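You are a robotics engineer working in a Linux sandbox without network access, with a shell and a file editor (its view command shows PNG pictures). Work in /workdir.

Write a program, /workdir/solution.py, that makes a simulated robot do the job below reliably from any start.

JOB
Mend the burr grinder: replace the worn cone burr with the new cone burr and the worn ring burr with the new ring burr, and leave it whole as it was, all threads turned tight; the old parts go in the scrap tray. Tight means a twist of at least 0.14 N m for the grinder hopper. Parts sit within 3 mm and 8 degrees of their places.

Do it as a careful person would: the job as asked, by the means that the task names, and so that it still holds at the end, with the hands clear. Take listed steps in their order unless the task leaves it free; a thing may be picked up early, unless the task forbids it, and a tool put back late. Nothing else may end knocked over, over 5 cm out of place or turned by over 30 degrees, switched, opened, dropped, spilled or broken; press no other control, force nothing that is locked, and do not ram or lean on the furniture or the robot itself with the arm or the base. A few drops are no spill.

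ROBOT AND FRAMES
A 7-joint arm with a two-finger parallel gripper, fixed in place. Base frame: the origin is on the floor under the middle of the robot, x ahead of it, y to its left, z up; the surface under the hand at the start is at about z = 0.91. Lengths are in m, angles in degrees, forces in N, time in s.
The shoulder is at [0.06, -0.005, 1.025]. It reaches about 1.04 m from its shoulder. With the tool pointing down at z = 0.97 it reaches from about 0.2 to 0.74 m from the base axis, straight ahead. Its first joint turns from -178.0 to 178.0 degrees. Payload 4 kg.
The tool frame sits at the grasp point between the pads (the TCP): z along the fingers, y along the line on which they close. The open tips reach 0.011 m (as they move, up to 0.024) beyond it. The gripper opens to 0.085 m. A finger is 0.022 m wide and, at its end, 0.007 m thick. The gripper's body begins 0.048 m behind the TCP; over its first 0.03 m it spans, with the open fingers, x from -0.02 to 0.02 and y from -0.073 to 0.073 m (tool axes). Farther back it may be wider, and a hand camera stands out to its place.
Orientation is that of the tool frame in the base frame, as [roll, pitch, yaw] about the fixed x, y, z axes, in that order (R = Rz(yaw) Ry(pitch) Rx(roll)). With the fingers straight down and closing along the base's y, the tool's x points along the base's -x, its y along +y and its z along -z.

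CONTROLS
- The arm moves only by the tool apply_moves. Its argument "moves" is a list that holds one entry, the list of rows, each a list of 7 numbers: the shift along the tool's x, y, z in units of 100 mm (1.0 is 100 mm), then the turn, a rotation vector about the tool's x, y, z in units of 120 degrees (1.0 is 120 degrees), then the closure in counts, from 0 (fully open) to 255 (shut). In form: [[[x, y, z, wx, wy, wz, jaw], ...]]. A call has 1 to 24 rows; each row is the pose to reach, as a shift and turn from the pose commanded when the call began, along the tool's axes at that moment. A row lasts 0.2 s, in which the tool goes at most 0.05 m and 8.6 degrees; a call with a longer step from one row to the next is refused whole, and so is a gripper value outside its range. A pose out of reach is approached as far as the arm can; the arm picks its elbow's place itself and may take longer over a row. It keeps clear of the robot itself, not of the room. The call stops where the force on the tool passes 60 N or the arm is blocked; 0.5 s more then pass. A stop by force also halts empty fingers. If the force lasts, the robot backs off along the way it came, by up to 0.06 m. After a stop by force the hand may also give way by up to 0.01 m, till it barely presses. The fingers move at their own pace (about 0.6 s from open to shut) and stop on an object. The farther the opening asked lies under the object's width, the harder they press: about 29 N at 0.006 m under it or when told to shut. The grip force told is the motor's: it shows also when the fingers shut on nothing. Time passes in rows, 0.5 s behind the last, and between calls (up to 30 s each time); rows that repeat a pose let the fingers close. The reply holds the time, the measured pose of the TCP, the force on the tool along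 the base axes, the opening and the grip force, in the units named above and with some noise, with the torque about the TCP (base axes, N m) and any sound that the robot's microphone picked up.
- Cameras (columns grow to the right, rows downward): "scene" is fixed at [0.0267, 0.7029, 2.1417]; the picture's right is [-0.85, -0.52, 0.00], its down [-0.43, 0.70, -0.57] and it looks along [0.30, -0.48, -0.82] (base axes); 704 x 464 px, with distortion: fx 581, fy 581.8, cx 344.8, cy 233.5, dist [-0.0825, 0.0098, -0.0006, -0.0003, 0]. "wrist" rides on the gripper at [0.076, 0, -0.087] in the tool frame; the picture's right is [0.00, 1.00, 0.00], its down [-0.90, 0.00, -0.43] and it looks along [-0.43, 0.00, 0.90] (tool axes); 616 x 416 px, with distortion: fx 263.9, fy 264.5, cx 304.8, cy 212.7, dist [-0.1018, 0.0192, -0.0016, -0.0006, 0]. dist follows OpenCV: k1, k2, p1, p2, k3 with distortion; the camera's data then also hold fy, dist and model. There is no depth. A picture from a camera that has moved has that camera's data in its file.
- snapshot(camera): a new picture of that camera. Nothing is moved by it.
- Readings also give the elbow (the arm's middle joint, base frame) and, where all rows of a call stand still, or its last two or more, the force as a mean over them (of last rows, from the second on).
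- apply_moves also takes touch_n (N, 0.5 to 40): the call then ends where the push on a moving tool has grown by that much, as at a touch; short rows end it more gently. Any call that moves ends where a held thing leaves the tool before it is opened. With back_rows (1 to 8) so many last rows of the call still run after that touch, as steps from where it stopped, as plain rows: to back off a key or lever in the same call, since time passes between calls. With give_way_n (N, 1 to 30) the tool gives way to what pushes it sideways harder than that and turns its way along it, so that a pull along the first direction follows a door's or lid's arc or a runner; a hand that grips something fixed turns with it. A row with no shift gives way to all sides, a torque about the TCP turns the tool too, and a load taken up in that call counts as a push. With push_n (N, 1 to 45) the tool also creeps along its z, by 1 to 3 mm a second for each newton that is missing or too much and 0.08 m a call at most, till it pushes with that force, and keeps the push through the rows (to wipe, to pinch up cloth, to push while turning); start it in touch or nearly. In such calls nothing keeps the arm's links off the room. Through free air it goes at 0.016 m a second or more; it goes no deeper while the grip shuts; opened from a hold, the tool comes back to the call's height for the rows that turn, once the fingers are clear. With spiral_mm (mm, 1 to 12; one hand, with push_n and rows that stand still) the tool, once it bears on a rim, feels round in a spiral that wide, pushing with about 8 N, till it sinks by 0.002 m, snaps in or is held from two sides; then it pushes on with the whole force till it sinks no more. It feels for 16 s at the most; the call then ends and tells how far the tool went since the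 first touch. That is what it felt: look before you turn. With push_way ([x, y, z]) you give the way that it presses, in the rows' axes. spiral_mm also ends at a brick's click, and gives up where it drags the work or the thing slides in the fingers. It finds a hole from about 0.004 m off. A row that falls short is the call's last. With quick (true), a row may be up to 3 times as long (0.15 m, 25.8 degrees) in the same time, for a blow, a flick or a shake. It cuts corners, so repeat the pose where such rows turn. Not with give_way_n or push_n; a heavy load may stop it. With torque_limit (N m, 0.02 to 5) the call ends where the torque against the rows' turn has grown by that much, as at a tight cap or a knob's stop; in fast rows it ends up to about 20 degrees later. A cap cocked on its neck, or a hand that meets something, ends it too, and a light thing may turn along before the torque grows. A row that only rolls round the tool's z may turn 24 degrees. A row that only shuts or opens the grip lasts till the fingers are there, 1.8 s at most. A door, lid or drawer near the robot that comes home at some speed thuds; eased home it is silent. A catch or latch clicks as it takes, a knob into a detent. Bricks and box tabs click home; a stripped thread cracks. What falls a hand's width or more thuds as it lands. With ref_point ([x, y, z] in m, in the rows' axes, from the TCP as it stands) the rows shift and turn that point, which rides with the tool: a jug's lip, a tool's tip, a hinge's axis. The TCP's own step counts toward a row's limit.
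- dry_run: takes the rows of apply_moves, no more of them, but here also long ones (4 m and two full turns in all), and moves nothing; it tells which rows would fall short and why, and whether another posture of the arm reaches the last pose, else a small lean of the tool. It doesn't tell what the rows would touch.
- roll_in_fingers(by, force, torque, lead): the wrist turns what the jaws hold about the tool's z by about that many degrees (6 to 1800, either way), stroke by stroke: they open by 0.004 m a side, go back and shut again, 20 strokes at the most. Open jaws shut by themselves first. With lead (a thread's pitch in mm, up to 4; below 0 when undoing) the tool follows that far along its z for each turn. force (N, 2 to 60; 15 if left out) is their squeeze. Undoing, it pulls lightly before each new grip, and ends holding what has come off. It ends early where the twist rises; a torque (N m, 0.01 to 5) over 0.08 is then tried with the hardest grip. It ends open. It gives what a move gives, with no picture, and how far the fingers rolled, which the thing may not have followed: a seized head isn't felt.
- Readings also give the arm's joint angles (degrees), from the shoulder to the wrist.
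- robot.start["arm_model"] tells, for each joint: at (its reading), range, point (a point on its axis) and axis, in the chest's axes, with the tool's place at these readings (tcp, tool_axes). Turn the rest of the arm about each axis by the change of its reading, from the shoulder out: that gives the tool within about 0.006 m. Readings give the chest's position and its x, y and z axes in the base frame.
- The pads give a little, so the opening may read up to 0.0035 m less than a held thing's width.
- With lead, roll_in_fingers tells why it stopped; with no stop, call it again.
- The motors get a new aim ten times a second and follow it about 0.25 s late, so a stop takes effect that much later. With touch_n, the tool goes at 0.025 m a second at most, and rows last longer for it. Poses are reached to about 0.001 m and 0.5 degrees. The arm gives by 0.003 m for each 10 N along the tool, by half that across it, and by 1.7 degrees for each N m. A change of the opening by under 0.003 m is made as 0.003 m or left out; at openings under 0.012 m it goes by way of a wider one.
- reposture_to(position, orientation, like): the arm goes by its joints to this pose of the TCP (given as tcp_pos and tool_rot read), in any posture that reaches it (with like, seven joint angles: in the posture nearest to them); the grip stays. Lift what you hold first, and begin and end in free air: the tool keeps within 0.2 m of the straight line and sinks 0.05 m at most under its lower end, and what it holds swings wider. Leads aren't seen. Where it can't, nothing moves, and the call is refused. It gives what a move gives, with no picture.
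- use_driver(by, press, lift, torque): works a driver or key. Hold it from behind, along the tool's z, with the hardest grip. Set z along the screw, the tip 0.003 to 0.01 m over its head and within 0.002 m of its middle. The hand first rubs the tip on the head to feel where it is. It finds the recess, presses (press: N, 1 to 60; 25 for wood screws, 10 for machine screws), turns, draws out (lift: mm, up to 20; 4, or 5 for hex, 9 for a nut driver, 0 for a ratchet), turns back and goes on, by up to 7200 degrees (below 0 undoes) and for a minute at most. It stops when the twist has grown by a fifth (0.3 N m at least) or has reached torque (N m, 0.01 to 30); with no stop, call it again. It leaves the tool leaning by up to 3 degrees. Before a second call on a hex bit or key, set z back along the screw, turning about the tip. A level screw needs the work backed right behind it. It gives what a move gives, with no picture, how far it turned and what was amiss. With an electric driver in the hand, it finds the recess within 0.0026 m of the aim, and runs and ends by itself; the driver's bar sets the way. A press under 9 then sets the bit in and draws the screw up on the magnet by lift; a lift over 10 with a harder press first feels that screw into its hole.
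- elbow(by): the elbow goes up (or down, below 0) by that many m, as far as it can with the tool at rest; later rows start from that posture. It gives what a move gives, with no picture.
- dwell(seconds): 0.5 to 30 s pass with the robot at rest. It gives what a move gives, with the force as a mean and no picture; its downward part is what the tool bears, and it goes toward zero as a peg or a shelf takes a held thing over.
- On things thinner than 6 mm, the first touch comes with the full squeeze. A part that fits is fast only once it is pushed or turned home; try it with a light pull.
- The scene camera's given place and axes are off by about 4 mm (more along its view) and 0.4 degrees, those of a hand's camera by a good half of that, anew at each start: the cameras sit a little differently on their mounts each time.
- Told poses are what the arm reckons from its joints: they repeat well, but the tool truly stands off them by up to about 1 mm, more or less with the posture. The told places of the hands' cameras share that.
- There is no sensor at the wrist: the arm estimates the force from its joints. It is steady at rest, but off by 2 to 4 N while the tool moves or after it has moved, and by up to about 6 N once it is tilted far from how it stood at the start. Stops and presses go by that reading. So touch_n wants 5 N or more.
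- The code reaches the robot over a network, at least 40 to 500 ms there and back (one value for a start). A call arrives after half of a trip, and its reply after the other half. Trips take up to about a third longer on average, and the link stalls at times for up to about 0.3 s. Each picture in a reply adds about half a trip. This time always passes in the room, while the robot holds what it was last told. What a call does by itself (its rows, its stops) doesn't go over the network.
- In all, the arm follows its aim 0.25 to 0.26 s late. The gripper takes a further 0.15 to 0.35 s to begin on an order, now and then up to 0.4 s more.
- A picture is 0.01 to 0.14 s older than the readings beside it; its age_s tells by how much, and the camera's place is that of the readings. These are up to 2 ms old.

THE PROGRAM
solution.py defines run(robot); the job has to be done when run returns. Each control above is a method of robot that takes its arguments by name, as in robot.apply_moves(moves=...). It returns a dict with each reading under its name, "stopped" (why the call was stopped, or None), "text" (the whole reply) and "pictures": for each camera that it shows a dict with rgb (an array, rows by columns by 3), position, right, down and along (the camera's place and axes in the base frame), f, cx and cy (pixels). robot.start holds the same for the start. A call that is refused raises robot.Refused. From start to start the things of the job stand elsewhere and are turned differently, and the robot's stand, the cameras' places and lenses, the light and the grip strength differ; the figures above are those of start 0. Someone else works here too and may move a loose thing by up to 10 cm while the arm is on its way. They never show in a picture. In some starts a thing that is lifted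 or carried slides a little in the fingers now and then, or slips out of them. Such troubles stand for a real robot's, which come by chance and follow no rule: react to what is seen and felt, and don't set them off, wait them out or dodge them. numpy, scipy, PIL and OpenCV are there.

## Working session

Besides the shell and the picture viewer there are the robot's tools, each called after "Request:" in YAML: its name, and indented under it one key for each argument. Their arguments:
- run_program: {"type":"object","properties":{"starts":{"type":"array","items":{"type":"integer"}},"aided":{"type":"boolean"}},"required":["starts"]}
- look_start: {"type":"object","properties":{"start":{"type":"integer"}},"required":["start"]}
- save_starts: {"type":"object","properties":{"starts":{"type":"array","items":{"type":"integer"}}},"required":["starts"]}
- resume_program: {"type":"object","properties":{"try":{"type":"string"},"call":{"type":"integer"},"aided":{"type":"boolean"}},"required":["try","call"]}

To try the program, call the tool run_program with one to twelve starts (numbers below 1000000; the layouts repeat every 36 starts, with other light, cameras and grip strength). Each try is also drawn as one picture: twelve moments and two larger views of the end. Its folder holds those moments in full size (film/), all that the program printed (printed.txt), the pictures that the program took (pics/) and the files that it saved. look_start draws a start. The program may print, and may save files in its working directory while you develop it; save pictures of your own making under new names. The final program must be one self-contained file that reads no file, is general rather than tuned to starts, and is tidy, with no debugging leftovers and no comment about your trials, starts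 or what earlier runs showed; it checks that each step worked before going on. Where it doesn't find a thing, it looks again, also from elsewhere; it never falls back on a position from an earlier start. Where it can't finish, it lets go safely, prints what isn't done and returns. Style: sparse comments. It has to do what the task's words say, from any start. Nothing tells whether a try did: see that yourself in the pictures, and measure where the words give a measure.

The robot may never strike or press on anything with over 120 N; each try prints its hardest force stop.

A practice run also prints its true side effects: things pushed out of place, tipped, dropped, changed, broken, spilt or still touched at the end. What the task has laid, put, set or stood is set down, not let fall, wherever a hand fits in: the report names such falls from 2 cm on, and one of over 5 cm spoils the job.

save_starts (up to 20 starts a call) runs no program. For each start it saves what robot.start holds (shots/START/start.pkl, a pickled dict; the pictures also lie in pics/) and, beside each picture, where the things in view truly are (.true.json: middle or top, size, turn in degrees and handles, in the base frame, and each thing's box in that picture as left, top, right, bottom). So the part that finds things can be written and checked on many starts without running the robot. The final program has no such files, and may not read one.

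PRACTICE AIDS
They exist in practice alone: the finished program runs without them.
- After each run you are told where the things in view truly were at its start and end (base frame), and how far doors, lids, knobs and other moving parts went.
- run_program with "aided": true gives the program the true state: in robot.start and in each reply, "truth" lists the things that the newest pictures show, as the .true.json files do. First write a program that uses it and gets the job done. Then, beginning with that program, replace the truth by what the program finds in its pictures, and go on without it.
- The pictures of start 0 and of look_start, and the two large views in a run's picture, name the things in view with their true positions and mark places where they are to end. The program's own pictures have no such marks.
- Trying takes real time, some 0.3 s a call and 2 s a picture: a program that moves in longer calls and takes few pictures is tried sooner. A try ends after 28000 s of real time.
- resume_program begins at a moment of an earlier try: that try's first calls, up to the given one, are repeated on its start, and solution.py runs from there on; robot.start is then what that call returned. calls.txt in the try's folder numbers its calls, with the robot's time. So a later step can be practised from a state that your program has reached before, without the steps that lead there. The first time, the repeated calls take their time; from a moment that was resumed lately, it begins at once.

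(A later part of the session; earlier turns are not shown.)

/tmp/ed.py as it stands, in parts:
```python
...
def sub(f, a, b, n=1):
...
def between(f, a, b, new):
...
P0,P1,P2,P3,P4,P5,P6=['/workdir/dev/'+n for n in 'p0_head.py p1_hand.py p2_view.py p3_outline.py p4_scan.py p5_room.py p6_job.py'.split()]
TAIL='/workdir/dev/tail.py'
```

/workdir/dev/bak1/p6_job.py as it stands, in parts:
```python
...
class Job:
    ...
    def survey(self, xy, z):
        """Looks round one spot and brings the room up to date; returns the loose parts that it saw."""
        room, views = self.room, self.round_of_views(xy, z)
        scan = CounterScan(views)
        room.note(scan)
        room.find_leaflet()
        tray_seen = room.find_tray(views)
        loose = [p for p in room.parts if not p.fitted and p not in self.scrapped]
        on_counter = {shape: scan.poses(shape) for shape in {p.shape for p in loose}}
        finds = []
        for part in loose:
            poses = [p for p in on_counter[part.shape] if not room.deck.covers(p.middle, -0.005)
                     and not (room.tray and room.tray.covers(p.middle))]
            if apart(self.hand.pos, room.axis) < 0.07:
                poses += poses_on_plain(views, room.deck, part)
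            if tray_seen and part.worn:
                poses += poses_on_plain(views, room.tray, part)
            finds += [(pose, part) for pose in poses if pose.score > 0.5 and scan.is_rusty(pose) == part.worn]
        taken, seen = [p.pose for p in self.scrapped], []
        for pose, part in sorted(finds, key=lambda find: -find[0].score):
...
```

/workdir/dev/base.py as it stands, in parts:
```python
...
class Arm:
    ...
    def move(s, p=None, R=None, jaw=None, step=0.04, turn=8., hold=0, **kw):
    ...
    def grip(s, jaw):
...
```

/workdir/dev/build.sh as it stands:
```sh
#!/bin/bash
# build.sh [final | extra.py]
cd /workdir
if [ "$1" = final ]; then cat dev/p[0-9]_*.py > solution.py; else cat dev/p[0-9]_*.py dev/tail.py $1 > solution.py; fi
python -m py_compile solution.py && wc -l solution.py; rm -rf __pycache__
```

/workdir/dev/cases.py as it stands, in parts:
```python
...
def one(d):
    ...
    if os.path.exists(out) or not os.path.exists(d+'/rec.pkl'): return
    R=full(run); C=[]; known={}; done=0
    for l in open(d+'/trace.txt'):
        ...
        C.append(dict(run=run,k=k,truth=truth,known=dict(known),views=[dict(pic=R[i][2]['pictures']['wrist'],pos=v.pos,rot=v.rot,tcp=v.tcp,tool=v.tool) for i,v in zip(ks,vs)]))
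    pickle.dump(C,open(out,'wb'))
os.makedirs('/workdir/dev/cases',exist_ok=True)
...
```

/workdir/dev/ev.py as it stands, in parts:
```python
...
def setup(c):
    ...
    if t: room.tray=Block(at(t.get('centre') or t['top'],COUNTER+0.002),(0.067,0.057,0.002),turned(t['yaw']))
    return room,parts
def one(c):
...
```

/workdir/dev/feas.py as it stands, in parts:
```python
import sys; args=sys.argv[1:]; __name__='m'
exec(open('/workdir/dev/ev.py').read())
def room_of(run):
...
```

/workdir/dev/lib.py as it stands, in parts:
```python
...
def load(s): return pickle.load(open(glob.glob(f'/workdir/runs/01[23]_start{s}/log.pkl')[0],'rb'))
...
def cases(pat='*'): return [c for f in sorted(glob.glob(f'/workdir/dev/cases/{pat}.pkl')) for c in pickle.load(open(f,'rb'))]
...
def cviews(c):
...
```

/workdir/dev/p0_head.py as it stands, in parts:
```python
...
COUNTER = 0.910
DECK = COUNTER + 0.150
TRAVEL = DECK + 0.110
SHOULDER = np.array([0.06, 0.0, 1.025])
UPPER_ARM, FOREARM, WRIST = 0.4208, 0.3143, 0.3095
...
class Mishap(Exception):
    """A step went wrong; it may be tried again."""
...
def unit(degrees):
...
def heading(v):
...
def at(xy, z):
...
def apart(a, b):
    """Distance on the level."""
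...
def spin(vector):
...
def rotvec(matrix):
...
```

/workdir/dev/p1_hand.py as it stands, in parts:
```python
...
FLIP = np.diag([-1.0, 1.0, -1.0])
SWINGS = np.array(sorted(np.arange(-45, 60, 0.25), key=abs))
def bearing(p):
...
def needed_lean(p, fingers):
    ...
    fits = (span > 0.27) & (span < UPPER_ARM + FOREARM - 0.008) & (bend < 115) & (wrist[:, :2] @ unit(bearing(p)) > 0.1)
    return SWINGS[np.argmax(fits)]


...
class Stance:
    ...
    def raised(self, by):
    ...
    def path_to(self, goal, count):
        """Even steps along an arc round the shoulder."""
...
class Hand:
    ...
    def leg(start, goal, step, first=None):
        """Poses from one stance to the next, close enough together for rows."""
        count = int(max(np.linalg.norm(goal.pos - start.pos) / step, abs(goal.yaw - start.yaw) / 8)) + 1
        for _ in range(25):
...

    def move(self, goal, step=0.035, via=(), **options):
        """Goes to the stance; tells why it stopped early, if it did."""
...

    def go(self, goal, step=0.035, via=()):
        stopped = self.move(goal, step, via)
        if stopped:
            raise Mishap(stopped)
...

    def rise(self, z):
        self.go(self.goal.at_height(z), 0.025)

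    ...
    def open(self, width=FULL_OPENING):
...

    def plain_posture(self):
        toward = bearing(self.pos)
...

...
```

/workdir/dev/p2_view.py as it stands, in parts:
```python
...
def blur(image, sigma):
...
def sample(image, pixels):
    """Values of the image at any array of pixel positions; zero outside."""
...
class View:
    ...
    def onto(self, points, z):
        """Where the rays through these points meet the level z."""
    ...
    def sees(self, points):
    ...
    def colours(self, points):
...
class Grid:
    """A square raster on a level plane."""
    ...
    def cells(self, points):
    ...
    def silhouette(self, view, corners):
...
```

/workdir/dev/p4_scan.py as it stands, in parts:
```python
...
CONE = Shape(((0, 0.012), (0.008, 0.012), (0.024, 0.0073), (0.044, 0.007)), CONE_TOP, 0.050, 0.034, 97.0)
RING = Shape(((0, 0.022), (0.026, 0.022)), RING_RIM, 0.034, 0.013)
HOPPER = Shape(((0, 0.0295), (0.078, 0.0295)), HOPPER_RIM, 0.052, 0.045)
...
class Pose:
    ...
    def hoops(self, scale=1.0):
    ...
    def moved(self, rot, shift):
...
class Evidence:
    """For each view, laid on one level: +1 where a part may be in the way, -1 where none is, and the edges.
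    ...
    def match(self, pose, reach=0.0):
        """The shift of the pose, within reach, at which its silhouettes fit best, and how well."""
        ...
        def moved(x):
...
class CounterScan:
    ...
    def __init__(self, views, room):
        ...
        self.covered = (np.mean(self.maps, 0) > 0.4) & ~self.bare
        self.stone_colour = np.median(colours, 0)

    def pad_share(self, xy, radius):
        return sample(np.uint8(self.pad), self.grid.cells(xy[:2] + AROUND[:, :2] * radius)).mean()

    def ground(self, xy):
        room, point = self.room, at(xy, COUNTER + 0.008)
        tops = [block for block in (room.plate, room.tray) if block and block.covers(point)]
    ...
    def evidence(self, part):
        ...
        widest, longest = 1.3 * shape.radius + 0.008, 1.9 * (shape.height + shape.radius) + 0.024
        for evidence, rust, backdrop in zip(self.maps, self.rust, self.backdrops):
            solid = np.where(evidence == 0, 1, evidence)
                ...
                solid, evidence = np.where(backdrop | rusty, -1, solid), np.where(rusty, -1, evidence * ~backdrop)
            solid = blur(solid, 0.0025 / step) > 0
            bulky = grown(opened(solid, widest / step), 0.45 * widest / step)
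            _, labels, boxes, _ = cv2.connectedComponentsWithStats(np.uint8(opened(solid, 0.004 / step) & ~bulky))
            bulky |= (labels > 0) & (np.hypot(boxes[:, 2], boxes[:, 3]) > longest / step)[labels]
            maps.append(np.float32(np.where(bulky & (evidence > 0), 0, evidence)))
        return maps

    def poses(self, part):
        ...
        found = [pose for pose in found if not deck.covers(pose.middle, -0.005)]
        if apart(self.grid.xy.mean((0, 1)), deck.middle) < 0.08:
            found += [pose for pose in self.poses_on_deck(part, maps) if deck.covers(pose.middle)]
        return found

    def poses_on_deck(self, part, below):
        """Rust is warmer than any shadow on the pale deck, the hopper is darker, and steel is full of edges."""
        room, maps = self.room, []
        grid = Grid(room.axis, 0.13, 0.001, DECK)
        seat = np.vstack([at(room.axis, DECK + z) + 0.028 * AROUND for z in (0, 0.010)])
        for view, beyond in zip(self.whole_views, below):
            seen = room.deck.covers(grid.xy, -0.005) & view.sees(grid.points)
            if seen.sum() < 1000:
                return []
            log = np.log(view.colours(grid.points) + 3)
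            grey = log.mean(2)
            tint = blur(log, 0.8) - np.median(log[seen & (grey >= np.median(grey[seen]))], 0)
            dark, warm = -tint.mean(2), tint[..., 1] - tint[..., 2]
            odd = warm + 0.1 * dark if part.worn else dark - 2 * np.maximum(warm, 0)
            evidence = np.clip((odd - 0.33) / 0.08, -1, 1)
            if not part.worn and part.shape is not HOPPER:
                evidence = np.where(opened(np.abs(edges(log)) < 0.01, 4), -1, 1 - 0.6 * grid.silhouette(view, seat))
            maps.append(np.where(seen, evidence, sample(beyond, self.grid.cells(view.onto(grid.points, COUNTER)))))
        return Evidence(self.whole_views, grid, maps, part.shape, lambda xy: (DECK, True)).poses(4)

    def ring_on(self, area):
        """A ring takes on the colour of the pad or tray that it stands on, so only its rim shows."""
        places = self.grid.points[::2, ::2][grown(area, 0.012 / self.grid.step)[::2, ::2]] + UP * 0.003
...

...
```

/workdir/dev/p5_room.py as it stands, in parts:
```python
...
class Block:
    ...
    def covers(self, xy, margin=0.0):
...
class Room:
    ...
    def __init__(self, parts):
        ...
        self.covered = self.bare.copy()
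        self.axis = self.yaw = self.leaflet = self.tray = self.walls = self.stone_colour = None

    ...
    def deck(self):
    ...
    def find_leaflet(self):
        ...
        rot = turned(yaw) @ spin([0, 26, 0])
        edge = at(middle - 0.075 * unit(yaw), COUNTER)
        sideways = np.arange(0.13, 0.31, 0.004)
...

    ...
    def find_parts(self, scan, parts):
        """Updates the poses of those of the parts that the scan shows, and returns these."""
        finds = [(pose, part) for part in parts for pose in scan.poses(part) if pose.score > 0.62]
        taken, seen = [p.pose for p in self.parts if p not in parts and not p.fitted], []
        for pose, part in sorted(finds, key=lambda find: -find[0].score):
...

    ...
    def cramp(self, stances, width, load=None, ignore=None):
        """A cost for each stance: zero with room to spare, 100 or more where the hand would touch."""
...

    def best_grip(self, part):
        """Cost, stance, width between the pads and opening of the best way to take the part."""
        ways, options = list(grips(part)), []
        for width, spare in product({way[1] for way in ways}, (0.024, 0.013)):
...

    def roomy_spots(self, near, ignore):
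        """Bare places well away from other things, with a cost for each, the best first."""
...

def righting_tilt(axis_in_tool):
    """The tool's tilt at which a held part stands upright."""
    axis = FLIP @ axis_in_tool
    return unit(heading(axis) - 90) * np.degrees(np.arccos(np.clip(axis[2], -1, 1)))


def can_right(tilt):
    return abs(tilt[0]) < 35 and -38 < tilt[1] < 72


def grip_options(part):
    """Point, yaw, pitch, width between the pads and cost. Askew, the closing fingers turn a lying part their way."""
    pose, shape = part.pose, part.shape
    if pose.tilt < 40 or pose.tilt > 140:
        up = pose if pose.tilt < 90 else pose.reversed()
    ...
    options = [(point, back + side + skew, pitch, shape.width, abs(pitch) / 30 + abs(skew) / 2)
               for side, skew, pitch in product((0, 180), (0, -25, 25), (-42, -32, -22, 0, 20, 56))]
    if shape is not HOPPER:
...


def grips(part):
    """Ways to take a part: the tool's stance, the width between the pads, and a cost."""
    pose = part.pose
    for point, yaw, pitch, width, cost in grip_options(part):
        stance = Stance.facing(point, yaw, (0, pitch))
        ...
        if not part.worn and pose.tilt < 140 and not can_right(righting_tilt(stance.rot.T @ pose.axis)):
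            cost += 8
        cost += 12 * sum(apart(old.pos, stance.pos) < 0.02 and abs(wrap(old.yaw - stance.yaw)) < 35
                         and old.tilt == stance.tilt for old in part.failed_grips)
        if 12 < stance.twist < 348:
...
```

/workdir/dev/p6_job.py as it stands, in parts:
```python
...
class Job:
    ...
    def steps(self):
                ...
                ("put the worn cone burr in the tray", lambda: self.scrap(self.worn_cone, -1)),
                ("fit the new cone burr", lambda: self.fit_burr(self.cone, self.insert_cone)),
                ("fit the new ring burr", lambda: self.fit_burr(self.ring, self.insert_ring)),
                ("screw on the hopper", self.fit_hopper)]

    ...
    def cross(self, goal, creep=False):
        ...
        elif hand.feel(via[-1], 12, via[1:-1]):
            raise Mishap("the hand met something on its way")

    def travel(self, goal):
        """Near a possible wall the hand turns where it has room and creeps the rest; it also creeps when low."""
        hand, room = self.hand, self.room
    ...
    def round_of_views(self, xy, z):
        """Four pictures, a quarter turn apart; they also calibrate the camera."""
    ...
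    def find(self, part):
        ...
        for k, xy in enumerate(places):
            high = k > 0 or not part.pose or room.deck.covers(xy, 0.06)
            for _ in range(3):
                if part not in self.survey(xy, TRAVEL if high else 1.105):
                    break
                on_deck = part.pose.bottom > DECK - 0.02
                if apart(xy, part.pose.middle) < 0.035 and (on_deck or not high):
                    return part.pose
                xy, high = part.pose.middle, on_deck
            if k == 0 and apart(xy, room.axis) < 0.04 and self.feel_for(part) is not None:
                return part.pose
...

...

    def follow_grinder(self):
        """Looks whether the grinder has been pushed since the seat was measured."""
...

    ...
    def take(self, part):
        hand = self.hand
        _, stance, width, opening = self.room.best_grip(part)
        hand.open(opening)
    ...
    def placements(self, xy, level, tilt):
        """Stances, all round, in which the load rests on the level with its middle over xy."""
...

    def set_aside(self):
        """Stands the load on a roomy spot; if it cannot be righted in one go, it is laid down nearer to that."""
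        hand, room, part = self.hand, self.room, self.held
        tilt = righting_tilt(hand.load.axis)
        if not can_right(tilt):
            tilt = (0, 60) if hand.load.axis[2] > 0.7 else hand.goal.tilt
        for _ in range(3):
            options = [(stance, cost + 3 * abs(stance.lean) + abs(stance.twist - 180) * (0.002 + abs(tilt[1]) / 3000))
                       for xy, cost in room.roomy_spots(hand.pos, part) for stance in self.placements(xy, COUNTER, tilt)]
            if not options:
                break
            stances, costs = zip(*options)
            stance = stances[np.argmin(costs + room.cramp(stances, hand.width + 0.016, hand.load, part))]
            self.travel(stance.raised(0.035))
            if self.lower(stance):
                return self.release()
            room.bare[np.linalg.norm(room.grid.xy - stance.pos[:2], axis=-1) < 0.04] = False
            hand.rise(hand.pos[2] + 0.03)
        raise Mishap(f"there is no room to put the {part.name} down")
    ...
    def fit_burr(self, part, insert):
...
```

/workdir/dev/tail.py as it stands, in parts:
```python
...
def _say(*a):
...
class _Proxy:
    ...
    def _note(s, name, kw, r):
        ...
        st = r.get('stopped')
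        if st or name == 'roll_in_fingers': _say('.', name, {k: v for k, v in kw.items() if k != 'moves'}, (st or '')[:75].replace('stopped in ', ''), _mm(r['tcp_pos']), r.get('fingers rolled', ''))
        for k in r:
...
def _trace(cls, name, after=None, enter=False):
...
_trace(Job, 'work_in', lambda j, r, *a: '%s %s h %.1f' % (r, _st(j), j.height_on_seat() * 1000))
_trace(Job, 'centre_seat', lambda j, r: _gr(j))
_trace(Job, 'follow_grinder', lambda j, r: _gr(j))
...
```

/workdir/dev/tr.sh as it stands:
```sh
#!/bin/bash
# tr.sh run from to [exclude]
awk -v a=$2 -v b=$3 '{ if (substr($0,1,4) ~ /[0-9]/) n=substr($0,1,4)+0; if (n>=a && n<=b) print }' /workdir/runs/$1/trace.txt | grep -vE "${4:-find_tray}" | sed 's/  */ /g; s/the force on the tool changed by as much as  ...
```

```bash
cd /workdir; cat /tmp/ed.py; mkdir -p dev/bak3; cp dev/p?_*.py dev/bak3/; cat > /tmp/e.py <<'E'
exec(open('/tmp/ed.py').read())
sub(P1,'''    return SWINGS[np.argmax(fits)]''','''    return SWINGS[np.argmax(fits) if fits.any() else -1]''')
between(P1,'''        count = int(max(np.linalg.norm(goal.pos - start.pos) / step, abs(goal.yaw''','''    def move(self''','''        turn = np.linalg.norm([goal.yaw - start.yaw, *np.subtract(goal.tilt, start.tilt)])
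        poses = [first or (start.pos, start.rot)]
        for stance in start.path_to(goal, int(max(np.linalg.norm(goal.pos - start.pos) / step, turn / 7.8)) + 1):
            pos, rot = poses[-1]
            shift, swing = stance.pos - pos, rotvec(stance.rot @ rot.T)
            count = int(max(np.linalg.norm(shift) / 0.045, np.linalg.norm(swing) / 8.4)) + 1
            poses += [(pos + shift * share, spin(swing * share) @ rot) for share in np.arange(1, count + 1) / count]
        return poses[1:]

''')
between(P1,'''        stopped = self.move(goal, step, via)
        if stopped:''','''    def rise(self''','''        for way in (via, (), ()):
            stopped = self.move(goal, step, way)
            if stopped:
                raise Mishap(stopped)
            miss = np.linalg.norm(self.pos - goal.pos)
            if miss < 0.006:
                return
            if miss > 0.02:
                break
        self.fell_short = True
        raise Mishap("the arm fell short")

''')
sub(P1,'''    def plain_posture(self):''','''    def raise_elbow(self):
        """Left to itself the elbow sags sideways, toward the walls."""
        wrist = self.pos - WRIST * self.rot[:, 2]
        if abs((self.now["elbow"] - SHOULDER)[:2] @ unit(bearing(wrist) + 90)) > 0.09:
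            self.now = self.robot.elbow(by=0.2)

    def plain_posture(self):''')
# righting
between(P5,'def righting_tilt','def grip_options','''def righting_tilt(axis_in_tool):
    """The tool's tilt at which a held part stands upright, or so nearly that it settles upright."""
    axis = FLIP @ axis_in_tool
    angle = np.degrees(np.arccos(np.clip(axis[2], -1, 1)))
    return unit(heading(axis) - 90) * (angle - np.clip(angle - 35, 0, 17))


def can_right(tilt):
    return abs(tilt[0]) < 36 and -40 < tilt[1] < 53


''')
sub(P5,'def grip_options(part):','def grip_options(part, pose):')
sub(P5,'''    pose, shape = part.pose, part.shape
    if pose.tilt < 40''','''    shape = part.shape
    if pose.tilt < 40''')
sub(P5,'(-42, -32, -22, 0, 20, 56)','(-42, -32, -22, 0, 20, 42)')
sub(P5,'''def grips(part):''','''def grips(part, pose):''')
sub(P5,'''    pose = part.pose
    for point, yaw, pitch, width, cost in grip_options(part):''','''    for point, yaw, pitch, width, cost in grip_options(part, pose):''')
sub(P5,'cost += 8\n','cost += 12\n')
sub(P5,'def best_grip(self, part):','def best_grip(self, part, pose):')
sub(P5,'list(grips(part))','list(grips(part, pose))')
sub(P6,'self.room.best_grip(part)','self.room.best_grip(part, part.pose)')
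sub(P5,'edge = at(middle - 0.075 * unit(yaw), COUNTER)','edge = at(middle - 0.083 * unit(yaw), COUNTER)')
between(P6,'''    def set_aside(self):''','''            self.travel(stance.raised(0.035))''','''    def set_aside(self):
        """Stands the load on a roomy spot; if it cannot be righted in one go, it is laid handy for the next grip."""
        hand, room, part = self.hand, self.room, self.held
        tilt = righting_tilt(hand.load.axis)
        righted = can_right(tilt)
        if not righted:
            tilt = (0, 48) if hand.load.axis[2] > 0.7 else (0, np.clip(hand.goal.tilt[1], -42, 42))
        for _ in range(3):
            options = [(stance, cost + 3 * abs(stance.lean) + abs(stance.twist - 180) * (0.002 + abs(tilt[1]) / 3000))
                       for xy, cost in room.roomy_spots(hand.pos, part) for stance in self.placements(xy, COUNTER, tilt)]
            if not options:
                break
            stances, costs = zip(*options)
            costs = costs + room.cramp(stances, hand.width + 0.016, hand.load, part)
            best = np.argsort(costs)[:1 if righted else 36]
            stance = stances[min(best, key=lambda k: costs[k] + room.best_grip(
                part, hand.load.moved(stances[k].rot, stances[k].pos))[0])]
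''')
sub(P6,'''            raise Mishap("the hand met something on its way")

    def travel''','''            raise Mishap("the hand met something on its way")
        hand.raise_elbow()

    def travel''')
# explained parts
sub(P4,'''        self.stone_colour = np.median(colours, 0)
''','''        self.stone_colour = np.median(colours, 0)
        self.explained = np.zeros_like(stones)

    def explain(self, pose):
        """Takes a part that was found out of the evidence, so that it does not merge with its neighbours."""
        self.explained |= [self.grid.silhouette(view, pose.hoops(1.1).reshape(-1, 3)) for view in self.views]
''')
sub(P4,'for evidence, rust, backdrop in zip(self.maps, self.rust, self.backdrops):','for evidence, rust, backdrop, explained in zip(self.maps, self.rust, self.backdrops, self.explained):')
sub(P4,'solid = blur(solid, 0.0025 / step) > 0\n','solid = (blur(solid, 0.0025 / step) > 0) & ~explained\n')
sub(P4,'np.where(bulky & (evidence > 0), 0, evidence)','np.where((bulky | explained) & (evidence > 0), 0, evidence)')
sub(P5,'''        finds = [(pose, part) for part in parts for pose in scan.poses(part) if pose.score > 0.62]
''','''        finds = []
        for shape in (HOPPER, RING, CONE):
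            found = [(pose, part) for part in parts if part.shape is shape for pose in scan.poses(part)]
            finds += [(pose, part) for pose, part in found if pose.score > 0.62]
            for pose in (pose for pose, _ in found if pose.score > 1.55):
                scan.explain(pose)
''')
# deck reference
between(P4,'''    def poses_on_deck''','''    def ring_on''','''    def poses_on_deck(self, part, below):
        """Rust is warmer than any shadow on the pale deck, the hopper is darker, and steel shows as a change."""
        room, maps = self.room, []
        grid = Grid(room.axis, 0.13, 0.001, DECK)
        for view, beyond in zip(self.whole_views, below):
            seen = room.deck.covers(grid.xy, -0.005) & view.sees(grid.points)
            log = np.log(view.colours(grid.points) + 3)
            if part.worn or part.shape is HOPPER:
                grey = log.mean(2)
                tint = blur(log, 0.8) - np.median(log[seen & (grey >= np.median(grey[seen]))], 0)
                dark, warm = -tint.mean(2), tint[..., 1] - tint[..., 2]
                evidence = ((warm + 0.1 * dark if part.worn else dark - 2 * np.maximum(warm, 0)) - 0.33) / 0.08
            else:
                before = min(room.deck_before, key=lambda other: apart(other.pos, view.pos))
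                seen &= before.sees(grid.points)
                change = log - np.log(before.colours(grid.points) + 3)
                evidence = (blur(np.linalg.norm(change - np.median(change[seen], 0), axis=2), 1) - 0.15) / 0.05
            beyond = sample(beyond, self.grid.cells(view.onto(grid.points, COUNTER)))
            maps.append(np.where(seen, np.clip(evidence, -1, 1), beyond))
        return Evidence(self.whole_views, grid, maps, part.shape, lambda xy: (DECK, True)).poses(4)

''')
sub(P4,'''        if apart(self.grid.xy.mean((0, 1)), deck.middle) < 0.08:
''','''        comparable = part.worn or part.shape is HOPPER or self.room.deck_before
        if comparable and apart(self.grid.xy.mean((0, 1)), deck.middle) < 0.03:
''')
sub(P5,'self.walls = self.stone_colour = None','self.walls = self.stone_colour = self.deck_before = None')
sub(P6,'''                xy, high = part.pose.middle, on_deck
''','''                xy, high = part.pose.middle, False
''')
sub(P6,'''            high = k > 0 or not part.pose or room.deck.covers(xy, 0.06)
''','''            high = k > 0 or not part.pose or room.deck.covers(xy, 0.06)
            xy = room.axis if room.deck.covers(xy, 0.02) else xy
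''')
sub(P6,'''                on_deck = part.pose.bottom > DECK - 0.02
                if apart(xy, part.pose.middle) < 0.035 and (on_deck or not high):
''','''                if part.pose.bottom > DECK - 0.02 or (apart(xy, part.pose.middle) < 0.035 and not high):
''')
sub(P6,'''                ("fit the new cone burr", lambda: self.fit_burr(self.cone, self.insert_cone)),
''','''                ("look at the empty seat", self.note_deck),
                ("fit the new cone burr", lambda: self.fit_burr(self.cone, self.insert_cone)),
                ("look at the seat with the cone burr", self.note_deck),
''')
sub(P6,'''    def follow_grinder(self):''','''    def note_deck(self):
        self.room.deck_before = self.round_of_views(self.room.axis, TRAVEL)

    def follow_grinder(self):''')
sub(TAIL,"_trace(Job, 'centre_seat'","_trace(Job, 'note_deck', lambda j, r: '')\n_trace(Job, 'centre_seat'")
sub(TAIL,"if st or name == 'roll_in_fingers':","if name == 'elbow': _say('. elbow', r['joint angles'][:3], r['elbow'])\n        elif st or name == 'roll_in_fingers':")
sub('/workdir/dev/cases.py','''        m=re.match(r'\\s*(\\d+)\\s+\\S+\\s+survey:',l)
        if not m: continue
''','''        m=re.match(r'\\s*(\\d+)\\s+\\S+\\s+(survey|note_deck):',l)
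        if not m: continue
''')
sub('/workdir/dev/cases.py',"    pickle.dump(C,","        if m[2]=='note_deck': ref=C.pop()\n        else: C[-1]['ref']=ref\n    pickle.dump(C,")
sub('/workdir/dev/cases.py',"known={}; done=0","known={}; done=0; ref=None")
sub('/workdir/dev/ev.py',"    return room,parts","    if c.get('ref'): room.deck_before=cviews(c['ref'])\n    return room,parts")
E
python /tmp/e.py; grep -n "best_grip\|grips(" dev/feas.py; export OMP_NUM_THREADS=1 OPENBLAS_NUM_THREADS=1; python dev/ev.py 026_66:181 026_66:212
```

```text
import re
def sub(f, a, b, n=1):
    s = open(f).read()
    assert s.count(a) >= 1, (f, a[:60])
    assert n == 0 or s.count(a) == n, (f, s.count(a), a[:60])
    open(f, 'w').write(s.replace(a, b))
def between(f, a, b, new):
    s = open(f).read(); i = s.index(a); j = s.index(b, i + 1) if b else len(s)
    open(f, 'w').write(s[:i] + new + s[j:])
P0,P1,P2,P3,P4,P5,P6=['/workdir/dev/'+n for n in 'p0_head.py p1_hand.py p2_view.py p3_outline.py p4_scan.py p5_room.py p6_job.py'.split()]
TAIL='/workdir/dev/tail.py'
18:            c,s,w,op=room.best_grip(part); o+=('  X' if c>=100 else ' %s%s'%('e' if w!=part.shape.width else 'w','n' if op<w+0.02 else ' '))
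0 60 {'ok': 4}
60 120 {}
120 200 {}
200 9999 {'miss': 4}
2 cases; time 4.2
ok 026_66:181 hopper d53 z1105 G[-205, 221] T0 -> err [1, 1, 0] tilt 0>0 sc 1.66
miss 026_66:181 worn ring d332 z1105 G[-64, -137] T0
miss 026_66:181 worn cone d391 z1105 G[-58, -198] T0
ok 026_66:181 new ring d2 z1105 G[-192, 169] T0 -> err [1, 1, 0] tilt 0>0 sc 1.74
ok 026_66:212 hopper d53 z1105 G[-205, 221] T0 -> err [1, 1, 0] tilt 0>0 sc 1.66
miss 026_66:212 worn ring d332 z1105 G[-64, -137] T0
miss 026_66:212 worn cone d391 z1105 G[-58, -198] T0
ok 026_66:212 new ring d5 z1105 G[-192, 169] T0 -> err [1, 1, 0] tilt 0>0 sc 1.74
```

```bash
cd /workdir; sed -i 's/room.best_grip(part)/room.best_grip(part,part.pose)/' dev/feas.py; cat > /tmp/x.py <<'E'
_SEED,_BIAS,_FLIP,_SKIP = 2,0.15,0.0,['fit_hopper']
_DROPS={'new cone burr':2,'new ring burr':2}
E
cat dev/x_drop.py /tmp/x.py > /tmp/xx.py; dev/build.sh /tmp/xx.py
```

```text
1885 solution.py
```

Request:
run_program:
  starts: [72,74,76,78,80,83,85,87]
  aided: true

```text
start 72: the program ran to its end; ended at 918 s after 430 calls; force stops 0; side effects: none; picture: runs/028_start72/film.png
truly, at the start (base frame, m): new cone burr middle [0.613, 0.224, 0.932], turned 148.0 degrees; new ring burr middle [0.346, 0.291, 0.925], turned -118.0 degrees; grinder hopper middle [0.5, 0.05, 1.099], turned -90.0 degrees; scrap tray top [0.463, -0.139, 0.914], turned -113.0 degrees; scrap tray middle [0.463, -0.139, 0.924], turned -113.0 degrees; burr grinder middle [0.488, 0.05, 0.994], turned -90.0 degrees; grinder leaflet middle [0.71, -0.055, 1.043], turned -96.0 degrees
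truly, at the end (base frame, m): new cone burr middle [0.5, 0.05, 1.082], turned -31.0 degrees; new ring burr middle [0.501, 0.05, 1.073], turned -91.0 degrees; grinder hopper middle [0.318, 0.162, 0.949], turned 56.0 degrees; worn cone burr middle [0.451, -0.166, 0.936], turned -43.0 degrees; worn ring burr middle [0.477, -0.111, 0.927], turned 145.0 degrees; scrap tray top [0.463, -0.139, 0.914], turned -113.0 degrees; burr grinder middle [0.487, 0.05, 0.994], turned -90.0 degrees; grinder leaflet middle [0.71, -0.055, 1.043], turned -96.0 degrees; scrap tray middle [0.463, -0.139, 0.924], turned -113.0 degrees; spares pad middle [0.43, 0.25, 0.912], turned -90.0 degrees
truly, parts that move: tap spout turns from 0 (shut) to 60 (open) degrees: 0 at the start, 0 to 0 on the way, 0 at the end; tap lever turns from 0 (shut) to 40 (open) degrees: 0 at the start, 0 to 0 on the way, 0 at the end
The grinder is mended.
430 calls !! DROP new cone burr G[11.7, 13.7] z1155.3 twist 178 tilt [0, 0] w26.6|!! Mishap in cross: dropped on purpose|!! DROP new cone burr G[0.6, -0.0] z1150.6 twist 179 tilt [0, 0] w26.6|!! Mishap in cross: dropped on purpose|!! SOUND thud|!! DROP new ring burr G[-0.8, -1.5] z1159.2 twist 182 tilt [0, 0] w55.5|!! Mishap in cross: dropped on purpose|!! DROP new ring burr G[68.1, 184.9] z998.7 twist 175 tilt [0, 0] w55.9|!! Mishap in cross: dropped on purpose

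start 74: the program ran to its end; ended at 1303 s after 576 calls; force stops 0; side effects: none; picture: runs/028_start74/film.png
truly, at the start (base frame, m): new cone burr middle [0.472, 0.378, 0.932], turned -70.0 degrees; new ring burr middle [0.26, 0.302, 0.923], turned -85.0 degrees; grinder hopper middle [0.45, 0.1, 1.099], turned -90.0 degrees; scrap tray top [0.398, -0.137, 0.914], turned -115.0 degrees; burr grinder middle [0.438, 0.1, 0.994], turned -90.0 degrees; scrap tray middle [0.398, -0.137, 0.924], turned -115.0 degrees; grinder leaflet middle [0.659, 0.122, 1.043], turned -87.0 degrees
truly, at the end (base frame, m): new cone burr middle [0.45, 0.1, 1.082], turned -153.0 degrees; new ring burr middle [0.45, 0.1, 1.073], turned 12.0 degrees; grinder hopper middle [0.282, 0.197, 0.949], turned 57.0 degrees; worn cone burr middle [0.386, -0.166, 0.936], turned -27.0 degrees; worn ring burr middle [0.412, -0.109, 0.927], turned 163.0 degrees; scrap tray top [0.398, -0.137, 0.914], turned -115.0 degrees; burr grinder middle [0.437, 0.1, 0.994], turned -90.0 degrees; grinder leaflet middle [0.659, 0.122, 1.043], turned -87.0 degrees; spares pad middle [0.38, 0.3, 0.912], turned -90.0 degrees; scrap tray middle [0.398, -0.137, 0.924], turned -115.0 degrees
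truly, parts that move: tap spout turns from 0 (shut) to 60 (open) degrees: 0 at the start, 0 to 0 on the way, 0 at the end; tap lever turns from 0 (shut) to 40 (open) degrees: 0 at the start, 0 to 0 on the way, 0 at the end
The grinder is mended.
576 calls !! SOUND thud|!! DROP new cone burr G[-0.9, 0.5] z1154.9 twist 177 tilt [0, 0] w25.9|!! Mishap in cross: dropped on purpose|!! Mishap in take: the new cone burr is no longer where it was seen|!! SOUND thud|!! DROP new cone burr G[-0.4, -0.2] z1155.2 twist 176 tilt [0, 0] w25.9|!! Mishap in cross: dropped on purpose|!! SOUND thud|!! DROP new ring burr G[0.0, 0.0] z1158.8 twist 184 tilt [0, 0] w55.9|!! Mishap in cross: dropped on purpose|!! SOUND thud|!! DROP new ring burr G[-0.2, -0.5] z1163.2 twist 179 tilt [0, 0] w56.2|!! Mishap in cross: dropped on purpose|!! Mishap in take: the new ring bur

start 76: the program ran to its end; ended at 809 s after 377 calls; force stops 0; side effects: none; picture: runs/028_start76/film.png
truly, at the start (base frame, m): new cone burr middle [0.576, 0.251, 0.932], turned -96.0 degrees; new ring burr middle [0.245, 0.192, 0.923], turned -78.0 degrees; grinder hopper middle [0.45, 0.05, 1.099], turned -90.0 degrees; scrap tray top [0.404, -0.176, 0.914], turned -83.0 degrees; burr grinder middle [0.438, 0.05, 0.994], turned -90.0 degrees; spares pad middle [0.38, 0.25, 0.912], turned -90.0 degrees; scrap tray middle [0.404, -0.176, 0.924], turned -83.0 degrees; grinder leaflet middle [0.66, -0.025, 1.043], turned -85.0 degrees
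truly, at the end (base frame, m): new cone burr middle [0.45, 0.05, 1.082], turned 151.0 degrees; new ring burr middle [0.45, 0.05, 1.073], turned 89.0 degrees; grinder hopper middle [0.27, 0.33, 0.949], turned 80.0 degrees; worn cone burr middle [0.408, -0.204, 0.936], turned -10.0 degrees; worn ring burr middle [0.401, -0.143, 0.927], turned 157.0 degrees; burr grinder middle [0.437, 0.05, 0.994], turned -90.0 degrees; grinder leaflet middle [0.66, -0.025, 1.043], turned -85.0 degrees; spares pad middle [0.38, 0.25, 0.912], turned -90.0 degrees; scrap tray middle [0.404, -0.177, 0.924], turned -83.0 degrees
truly, parts that move: tap spout turns from 0 (shut) to 60 (open) degrees: 0 at the start, 0 to 0 on the way, 0 at the end; tap lever turns from 0 (shut) to 40 (open) degrees: 0 at the start, 0 to 0 on the way, 0 at the end
The grinder is mended.
377 calls !! Mishap in take: the new cone burr is no longer where it was seen|!! DROP new cone burr G[25.2, 292.1] z1014.9 twist 180 tilt [0, 0] w26.0|!! Mishap in cross: dropped on purpose|!! SOUND thud|!! DROP new cone burr G[10.3, 23.5] z1154.5 twist 181 tilt [0, 0] w26.0|!! Mishap in cross: dropped on purpose|!! DROP new ring burr G[-203.1, 146.0] z999.3 twist 184 tilt [0, 0] w56.1|!! Mishap in cross: dropped on purpose|!! DROP new ring burr G[-0.0, 0.0] z1159.3 twist 184 tilt [0, 0] w55.7|!! Mishap in cross: dropped on purpose

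start 78: the program ran to its end; ended at 526 s after 216 calls; force stops 0; side effects: none; picture: runs/028_start78/film.png
truly, at the start (base frame, m): new cone burr middle [0.106, 0.382, 0.932], turned 170.0 degrees; new ring burr middle [0.073, 0.627, 0.923], turned -159.0 degrees; grinder hopper middle [0.318, 0.46, 1.099], turned -45.0 degrees; scrap tray top [0.428, 0.338, 0.914], turned -58.0 degrees; scrap tray middle [0.428, 0.338, 0.924], turned -58.0 degrees; burr grinder middle [0.309, 0.451, 0.994], turned -45.0 degrees
truly, at the end (base frame, m): new cone burr middle [0.095, 0.396, 0.932], turned 164.0 degrees; new ring burr middle [0.073, 0.627, 0.923], turned -159.0 degrees; grinder hopper middle [0.199, 0.295, 0.949], turned 76.0 degrees; worn cone burr middle [0.443, 0.312, 0.936], turned 14.0 degrees; worn ring burr middle [0.41, 0.364, 0.927], turned -178.0 degrees; scrap tray top [0.428, 0.338, 0.914], turned -58.0 degrees; spares pad middle [0.127, 0.552, 0.912], turned -45.0 degrees; burr grinder middle [0.309, 0.451, 0.994], turned -45.0 degrees; scrap tray middle [0.428, 0.338, 0.924], turned -58.0 degrees; grinder leaflet middle [0.447, 0.63, 1.043], turned -45.0 degrees
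Could not withdraw: the arm fell short.
Stopped because it found no way there; nothing moved. Not done: fit the new cone burr; look at the seat with the cone burr; fit the new ring burr; screw on the hopper.
216 calls !! DROP new cone burr G[0.3, -0.6] z1154.4 twist 177 tilt [0, 0] w26.0|!! Mishap in cross: dropped on purpose|!! DROP new cone burr G[-0.2, -0.5] z1149.9 twist 183 tilt [0, 0] w26.0|!! Mishap in cross: dropped on purpose|!! Mishap in set_aside: the arm fell short|!! Mishap in cross: the arm fell short|!! Refused in plain_posture: it found no way there; nothing moved|!! Mishap in cross: the arm fell short|!! Refused in plain_posture: it found no way there; nothing moved|!! Mishap in cross: the arm fell short|!! Refused in plain_posture: it found no way there; nothing moved|!! Mishap in cross: t

start 80: the program ran to its end; ended at 954 s after 389 calls; force stops 0; side effects: none; picture: runs/028_start80/film.png
truly, at the start (base frame, m): new cone burr middle [0.634, -0.205, 0.932], turned -27.0 degrees; new ring burr middle [0.275, -0.042, 0.923], turned -152.0 degrees; grinder hopper middle [0.354, -0.283, 1.099], turned -135.0 degrees; spares pad middle [0.445, -0.092, 0.912], turned -135.0 degrees; burr grinder middle [0.345, -0.274, 0.994], turned -135.0 degrees; grinder leaflet middle [0.476, -0.429, 1.043], turned -135.0 degrees; scrap tray middle [0.148, -0.332, 0.924], turned -144.0 degrees
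truly, at the end (base frame, m): new cone burr middle [0.344, -0.301, 1.092], turned 0.0 degrees; new ring burr middle [0.275, -0.042, 0.923], turned -152.0 degrees; grinder hopper middle [0.378, 0.041, 0.949], turned 36.0 degrees; worn cone burr middle [0.124, -0.351, 0.936], turned 122.0 degrees; worn ring burr middle [0.174, -0.314, 0.927], turned 135.0 degrees; scrap tray top [0.148, -0.332, 0.914], turned -144.0 degrees; spares pad middle [0.445, -0.092, 0.912], turned -135.0 degrees; burr grinder middle [0.345, -0.274, 0.994], turned -135.0 degrees
truly, parts that move: tap lever turns from 0 (shut) to 40 (open) degrees: 0 at the start, 0 to 0 on the way, 0 at the end; tap spout turns from 0 (shut) to 60 (open) degrees: 0 at the start, 0 to 0 on the way, 0 at the end
Stopped because the new cone burr is not in sight. Not done: fit the new cone burr; look at the seat with the cone burr; fit the new ring burr; screw on the hopper.
389 calls !! DROP new cone burr G[-0.0, -0.3] z1154.4 twist 220 tilt [0, 0] w26.1|!! Mishap in cross: dropped on purpose|!! Mishap in take: the fingers did not get hold of the new cone burr|!! Mishap in cross: a part slipped out of the fingers|!! DROP new cone burr G[0.4, -0.3] z1155.3 twist 177 tilt [0, 0] w26.1|!! Mishap in cross: dropped on purpose|!! Lost in find: the new cone burr is not in sight

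start 83: the program ran to its end; ended at 1291 s after 508 calls; force stops 0; side effects: none; picture: runs/028_start83/film.png
truly, at the start (base frame, m): new cone burr middle [0.497, -0.333, 0.932], turned 21.0 degrees; new ring burr middle [0.344, -0.147, 0.927], turned -6.0 degrees; grinder hopper middle [0.354, -0.354, 1.099], turned -135.0 degrees; worn cone burr middle [0.354, -0.354, 1.082], turned -135.0 degrees; worn ring burr middle [0.354, -0.354, 1.073], turned -135.0 degrees; scrap tray top [0.228, -0.47, 0.914], turned -126.0 degrees; spares pad middle [0.387, -0.177, 0.912], turned -134.0 degrees; burr grinder middle [0.345, -0.345, 0.994], turned -135.0 degrees
truly, at the end (base frame, m): new cone burr middle [0.354, -0.353, 1.082], turned 165.0 degrees; new ring burr middle [0.354, -0.353, 1.073], turned 43.0 degrees; grinder hopper middle [0.138, -0.307, 0.949], turned -41.0 degrees; worn cone burr middle [0.21, -0.497, 0.936], turned 142.0 degrees; worn ring burr middle [0.245, -0.447, 0.927], turned 168.0 degrees; scrap tray top [0.228, -0.47, 0.914], turned -126.0 degrees; burr grinder middle [0.345, -0.345, 0.994], turned -135.0 degrees; scrap tray middle [0.228, -0.47, 0.924], turned -126.0 degrees; grinder leaflet middle [0.405, -0.595, 1.043], turned -134.0 degrees; spares pad middle [0.387, -0.177, 0.912], turned -134.0 degrees
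truly, parts that move: tap lever turns from 0 (shut) to 40 (open) degrees: 0 at the start, 0 to 0 on the way, 0 at the end; tap spout turns from 0 (shut) to 60 (open) degrees: 0 at the start, 0 to 0 on the way, 0 at the end
The grinder is mended.
508 calls !! DROP new cone burr G[87.4, 116.4] z1015.3 twist 97 tilt [0, 0] w25.5|!! Mishap in cross: dropped on purpose|!! DROP new cone burr G[86.2, 115.2] z1015.2 twist 97 tilt [0, 0] w25.5|!! Mishap in cross: dropped on purpose|!! Mishap in cross: a part slipped out of the fingers|!! SOUND thud|!! DROP new ring burr G[-0.2, 1.4] z1159.6 twist 180 tilt [0, 0] w56.0|!! Mishap in cross: dropped on purpose|!! DROP new ring burr G[-1.1, 0.0] z1159.8 twist 177 tilt [0, 0] w56.0|!! Mishap in cross: dropped on purpose|!! SOUND thud

start 85: the program ran to its end; ended at 1052 s after 504 calls; force stops 0; side effects: none; picture: runs/028_start85/film.png
truly, at the start (base frame, m): new cone burr middle [0.547, 0.219, 0.932], turned 137.0 degrees; new ring burr middle [0.355, 0.198, 0.927], turned 56.0 degrees; grinder hopper middle [0.5, 0.0, 1.099], turned -90.0 degrees; scrap tray top [0.481, -0.239, 0.914], turned -114.0 degrees; burr grinder middle [0.488, 0.0, 0.994], turned -90.0 degrees; spares pad middle [0.368, 0.196, 0.912], turned -75.0 degrees; grinder leaflet middle [0.693, 0.016, 1.043], turned -94.0 degrees; scrap tray middle [0.481, -0.239, 0.924], turned -114.0 degrees
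truly, at the end (base frame, m): new cone burr middle [0.5, 0.0, 1.082], turned -153.0 degrees; new ring burr middle [0.5, 0.0, 1.073], turned -91.0 degrees; grinder hopper middle [0.327, -0.137, 0.949], turned -147.0 degrees; worn cone burr middle [0.469, -0.269, 0.936], turned -23.0 degrees; worn ring burr middle [0.495, -0.213, 0.927], turned -21.0 degrees; scrap tray top [0.481, -0.239, 0.914], turned -114.0 degrees; burr grinder middle [0.488, 0.0, 0.994], turned -90.0 degrees; grinder leaflet middle [0.693, 0.016, 1.043], turned -94.0 degrees; scrap tray middle [0.481, -0.239, 0.924], turned -114.0 degrees; spares pad middle [0.369, 0.196, 0.912], turned -75.0 degrees
truly, parts that move: tap spout turns from 0 (shut) to 60 (open) degrees: 0 at the start, 0 to 0 on the way, 0 at the end; tap lever turns from 0 (shut) to 40 (open) degrees: 0 at the start, 0 to 0 on the way, 0 at the end
The grinder is mended.
504 calls !! Mishap in cross: a part slipped out of the fingers|!! DROP new cone burr G[0.1, -0.4] z1155.0 twist 176 tilt [0, 0] w25.6|!! Mishap in cross: dropped on purpose|!! Mishap in take: the new cone burr is no longer where it was seen|!! DROP new cone burr G[0.2, 0.6] z1155.6 twist 235 tilt [0, 0] w26.0|!! Mishap in cross: dropped on purpose|!! DROP new ring burr G[0.2, -0.2] z1163.0 twist 176 tilt [0, 0] w55.9|!! Mishap in cross: dropped on purpose|!! DROP new ring burr G[-0.0, -0.2] z1158.9 twist 123 tilt [0, 0] w55.9|!! Mishap in cross: dropped on purpose|!! Mishap in cross: a part slipped out

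start 87: the program ran to its end; ended at 573 s after 258 calls; force stops 0; side effects: none; picture: runs/028_start87/film.png
truly, at the start (base frame, m): new cone burr middle [0.297, 0.366, 0.932], turned -167.0 degrees; new ring burr middle [0.222, 0.275, 0.923], turned 50.0 degrees; grinder hopper middle [0.424, 0.354, 1.099], turned -45.0 degrees; scrap tray top [0.455, 0.151, 0.914], turned -36.0 degrees; scrap tray middle [0.455, 0.151, 0.924], turned -36.0 degrees; burr grinder middle [0.415, 0.345, 0.994], turned -45.0 degrees; grinder leaflet middle [0.552, 0.504, 1.043], turned -42.0 degrees
truly, at the end (base frame, m): new cone burr middle [0.424, 0.354, 1.082], turned 15.0 degrees; new ring burr middle [0.424, 0.354, 1.073], turned 135.0 degrees; grinder hopper middle [0.546, 0.27, 0.949], turned -80.0 degrees; worn cone burr middle [0.482, 0.133, 0.936], turned 53.0 degrees; worn ring burr middle [0.433, 0.17, 0.927], turned 39.0 degrees; scrap tray top [0.455, 0.151, 0.914], turned -36.0 degrees; burr grinder middle [0.415, 0.345, 0.994], turned -45.0 degrees; grinder leaflet middle [0.552, 0.504, 1.043], turned -42.0 degrees; scrap tray middle [0.455, 0.151, 0.924], turned -36.0 degrees; spares pad middle [0.233, 0.445, 0.912], turned -45.0 degrees
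truly, parts that move: sink unit cupboard door turns from 0 (shut) to 94 (open) degrees: 0 at the start, 0 to 0 on the way, 0 at the end
The grinder is mended.
258 calls !! DROP new ring burr G[-196.5, 91.5] z998.8 twist 181 tilt [0, 0] w55.5|!! Mishap in cross: dropped on purpose|!! DROP new ring burr G[-197.9, 90.1] z998.9 twist 181 tilt [0, 0] w55.5|!! Mishap in cross: dropped on purpose
```

```bash
cd /workdir; export OMP_NUM_THREADS=1 OPENBLAS_NUM_THREADS=1; (python dev/cases.py 028 >/dev/null 2>&1 &) ; grep -n "DROP new ring" runs/028_start74/trace.txt | cut -c1-30; dev/tr.sh 028_start74 300 600 "find_tray|cross:|press:|hopper \[|\. apply|worn" 140 | head -70
```

```text
216: 386  912.6   !! DROP new 
237: 426  996.2   !! DROP new 
 307 742.4 survey: at G[-5.0, 302.3] z1105 
 new ring burr [257.7, 301.7, 923.0] tilt 0>0 sc 1.79 steady err [-2.3, -0.3, 0.0] true tilt 0 yaw -85.0
 new cone burr [452.4, 400.7, 920.0] tilt 98>100 sc 1.01 err [1.4, 0.7, -0.0] true tilt 98 yaw -169.0
 307 742.4 take new cone burr
 314 769.1 take: G[-5.7, 318.5] z937.8 twist 233 tilt [0, -32] w17.8 lean 0.0 load [-26.1, 0.0, 33.7]
 314 769.1 set_aside
 318 778.6 lower: True G[-26.6, 302.6] z956.1 twist 180 tilt [0.0, 49.0] w17.0 miss 0.8
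 320 781.3 set_aside: G[-54.2, 271.0] z993.0 twist 180 tilt [0.0, 49.0] w33.3
 320 781.3 find new cone burr
 331 803.8 survey: at G[-16.5, 313.2] z1105 
 new ring burr [258.4, 301.8, 923.0] tilt 0>0 sc 1.80 steady err [-1.6, -0.2, 0.0] true tilt 0 yaw -85.0
 new cone burr [435.4, 410.7, 932.0] tilt 0>0 sc 0.85 steady err [-0.6, -0.3, 0.0] true tilt 0 yaw 167.0
 331 803.8 take new cone burr
 338 824.4 take: G[-19.5, 310.8] z959.9 twist 182 tilt [0, 0] w14.1 lean 0.0 load [-0.3, 0.0, 49.9]
 345 834.1 onto_seat: G[0.1, -0.1] z1125.8 twist 270  w14.1 h 15.9 true: off [-0.5, 0.0] h 16.0 tilt 0 yaw -138.0
 347 839.5 work_in: None G[0.0, 0.0] z1109.6 twist 258  w14.1 h -0.3
 357 853.5 feel_for: -0.1 new cone burr [450.0, 100.1, 1081.9] tilt 0>0 sc 0.00 steady err [-0.0, 0.1, -0.1] true tilt 0 yaw -149.0
 367 870.0 note_deck: 
 367 870.0 fit_burr new ring burr 
 367 870.0 find new ring burr
 376 885.6 survey: at G[-194.1, 198.4] z1105 
 new ring burr [260.3, 302.4, 923.0] tilt 0>0 sc 1.80 steady err [0.3, 0.4, 0.0] true tilt 0 yaw -85.0
 376 885.6 take new ring burr
 383 904.7 take: G[-192.6, 199.3] z944.3 twist 184 tilt [0, 0] w43.3 lean 0.0 load [-0.2, 0.0, 34.3]
 385 909.8 !! SOUND thud
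 386 912.6 !! DROP new ring burr G[0.0, 0.0] z1158.8 twist 184 tilt [0, 0] w55.9
 386 912.6 recover
 387 913.5 fit_burr new ring burr 
 397 928.0 follow_grinder: [450.0, 100.1] yaw -0.9 err [-0.5, 0.1] -0.9
 397 928.0 find new ring burr
 400 932.8 . elbow [54.4, 16.8, 58.9] [0.141, 0.098, 1.426]
 407 943.3 survey: at G[-0.6, -0.1] z1170 
 new ring burr [406.9, 304.0, 923.0] tilt 0>0 sc 1.79 steady err [0.9, -1.0, -4.0] true tilt 0 yaw 178.0
 416 969.0 survey: at G[-46.7, 203.6] z1106 
 new ring burr [406.0, 304.9, 927.0] tilt 0>0 sc 1.87 steady err [0.0, -0.1, 0.0] true tilt 0 yaw 178.0
 416 969.0 take new ring burr
 423 988.1 take: G[-47.6, 204.0] z947.7 twist 179 tilt [0, 0] w44.0 lean 0.0 load [0.3, 0.0, 33.7]
 425 993.5 !! SOUND thud
 426 996.2 !! DROP new ring burr G[-0.2, -0.5] z1163.2 twist 179 tilt [0, 0] w56.2
 426 996.2 recover
 427 997.1 fit_burr new ring burr 
 437 1012.0 follow_grinder: [450.0, 100.1] yaw -0.9 err [-0.5, 0.1] -0.9
 437 1012.0 find new ring burr
 446 1025.6 survey: at G[-0.2, -0.3] z1170 
 new ring burr [386.9, 193.8, 923.0] tilt 0>0 sc 1.69 steady err [-19.1, -111.2, -60.0] true tilt 0 yaw 178.0
 455 1049.2 survey: at G[-64.6, 93.2] z1105 
 new ring burr [390.8, 193.2, 923.0] tilt 0>0 sc 1.69 steady err [-15.2, -111.8, -60.0] true tilt 0 yaw 178.0
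 455 1049.2 take new ring burr
 461 1067.5 !! Mishap in take: the new ring burr is no longer where it was seen
 461 1067.5 recover
 462 1070.4 fit_burr new ring burr 
 472 1086.1 follow_grinder: [450.0, 100.1] yaw -0.9 err [-0.5, 0.1] -0.9
 472 1086.1 find new ring burr
 481 1100.4 survey: at G[-60.5, 92.2] z1170 
 new ring burr [391.0, 192.5, 923.0] tilt 0>0 sc 1.73 steady err [-15.0, -112.5, -60.0] true tilt 0 yaw 178.0
 490 1117.4 survey: at G[-60.3, 91.8] z1105 
 new ring burr [391.3, 193.5, 923.0] tilt 0>0 sc 1.67 steady err [-14.7, -111.5, -60.0] true tilt 0 yaw 178.0
 490 1117.4 take new ring burr
 497 1138.8 take: G[-59.7, 95.8] z944.0 twist 229 tilt [0, -15] w50.7 lean 0.0 load [5.5, 0.0, 33.7]
 497 1138.8 set_aside
 501 1148.0 lower: True G[-205.3, 229.4] z944.0 twist 180 tilt [0.0, -15.0] w50.7 miss 0.0
 503 1150.8 set_aside: G[-198.8, 242.1] z997.6 twist 180 tilt [0.0, -15.0] w67.0
 503 1150.8 find new ring burr
 513 1168.8 survey: at G[-206.7, 226.7] z1105 
 new ring burr [253.3, 329.1, 923.0] tilt 0>0 sc 1.65 steady err [6.3, -1.9, 0.0] true tilt 180 yaw 151.0
 513 1168.8 take new ring burr
 518 1185.2 !! Mishap in take: the new ring burr is no longer where it was seen
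 518 1185.2 recover
 519 1188.1 fit_burr new ring burr 
 529 1204.1 follow_grinder: [450.0, 100.1] yaw -0.9 err [-0.5, 0.1] -0.9
```

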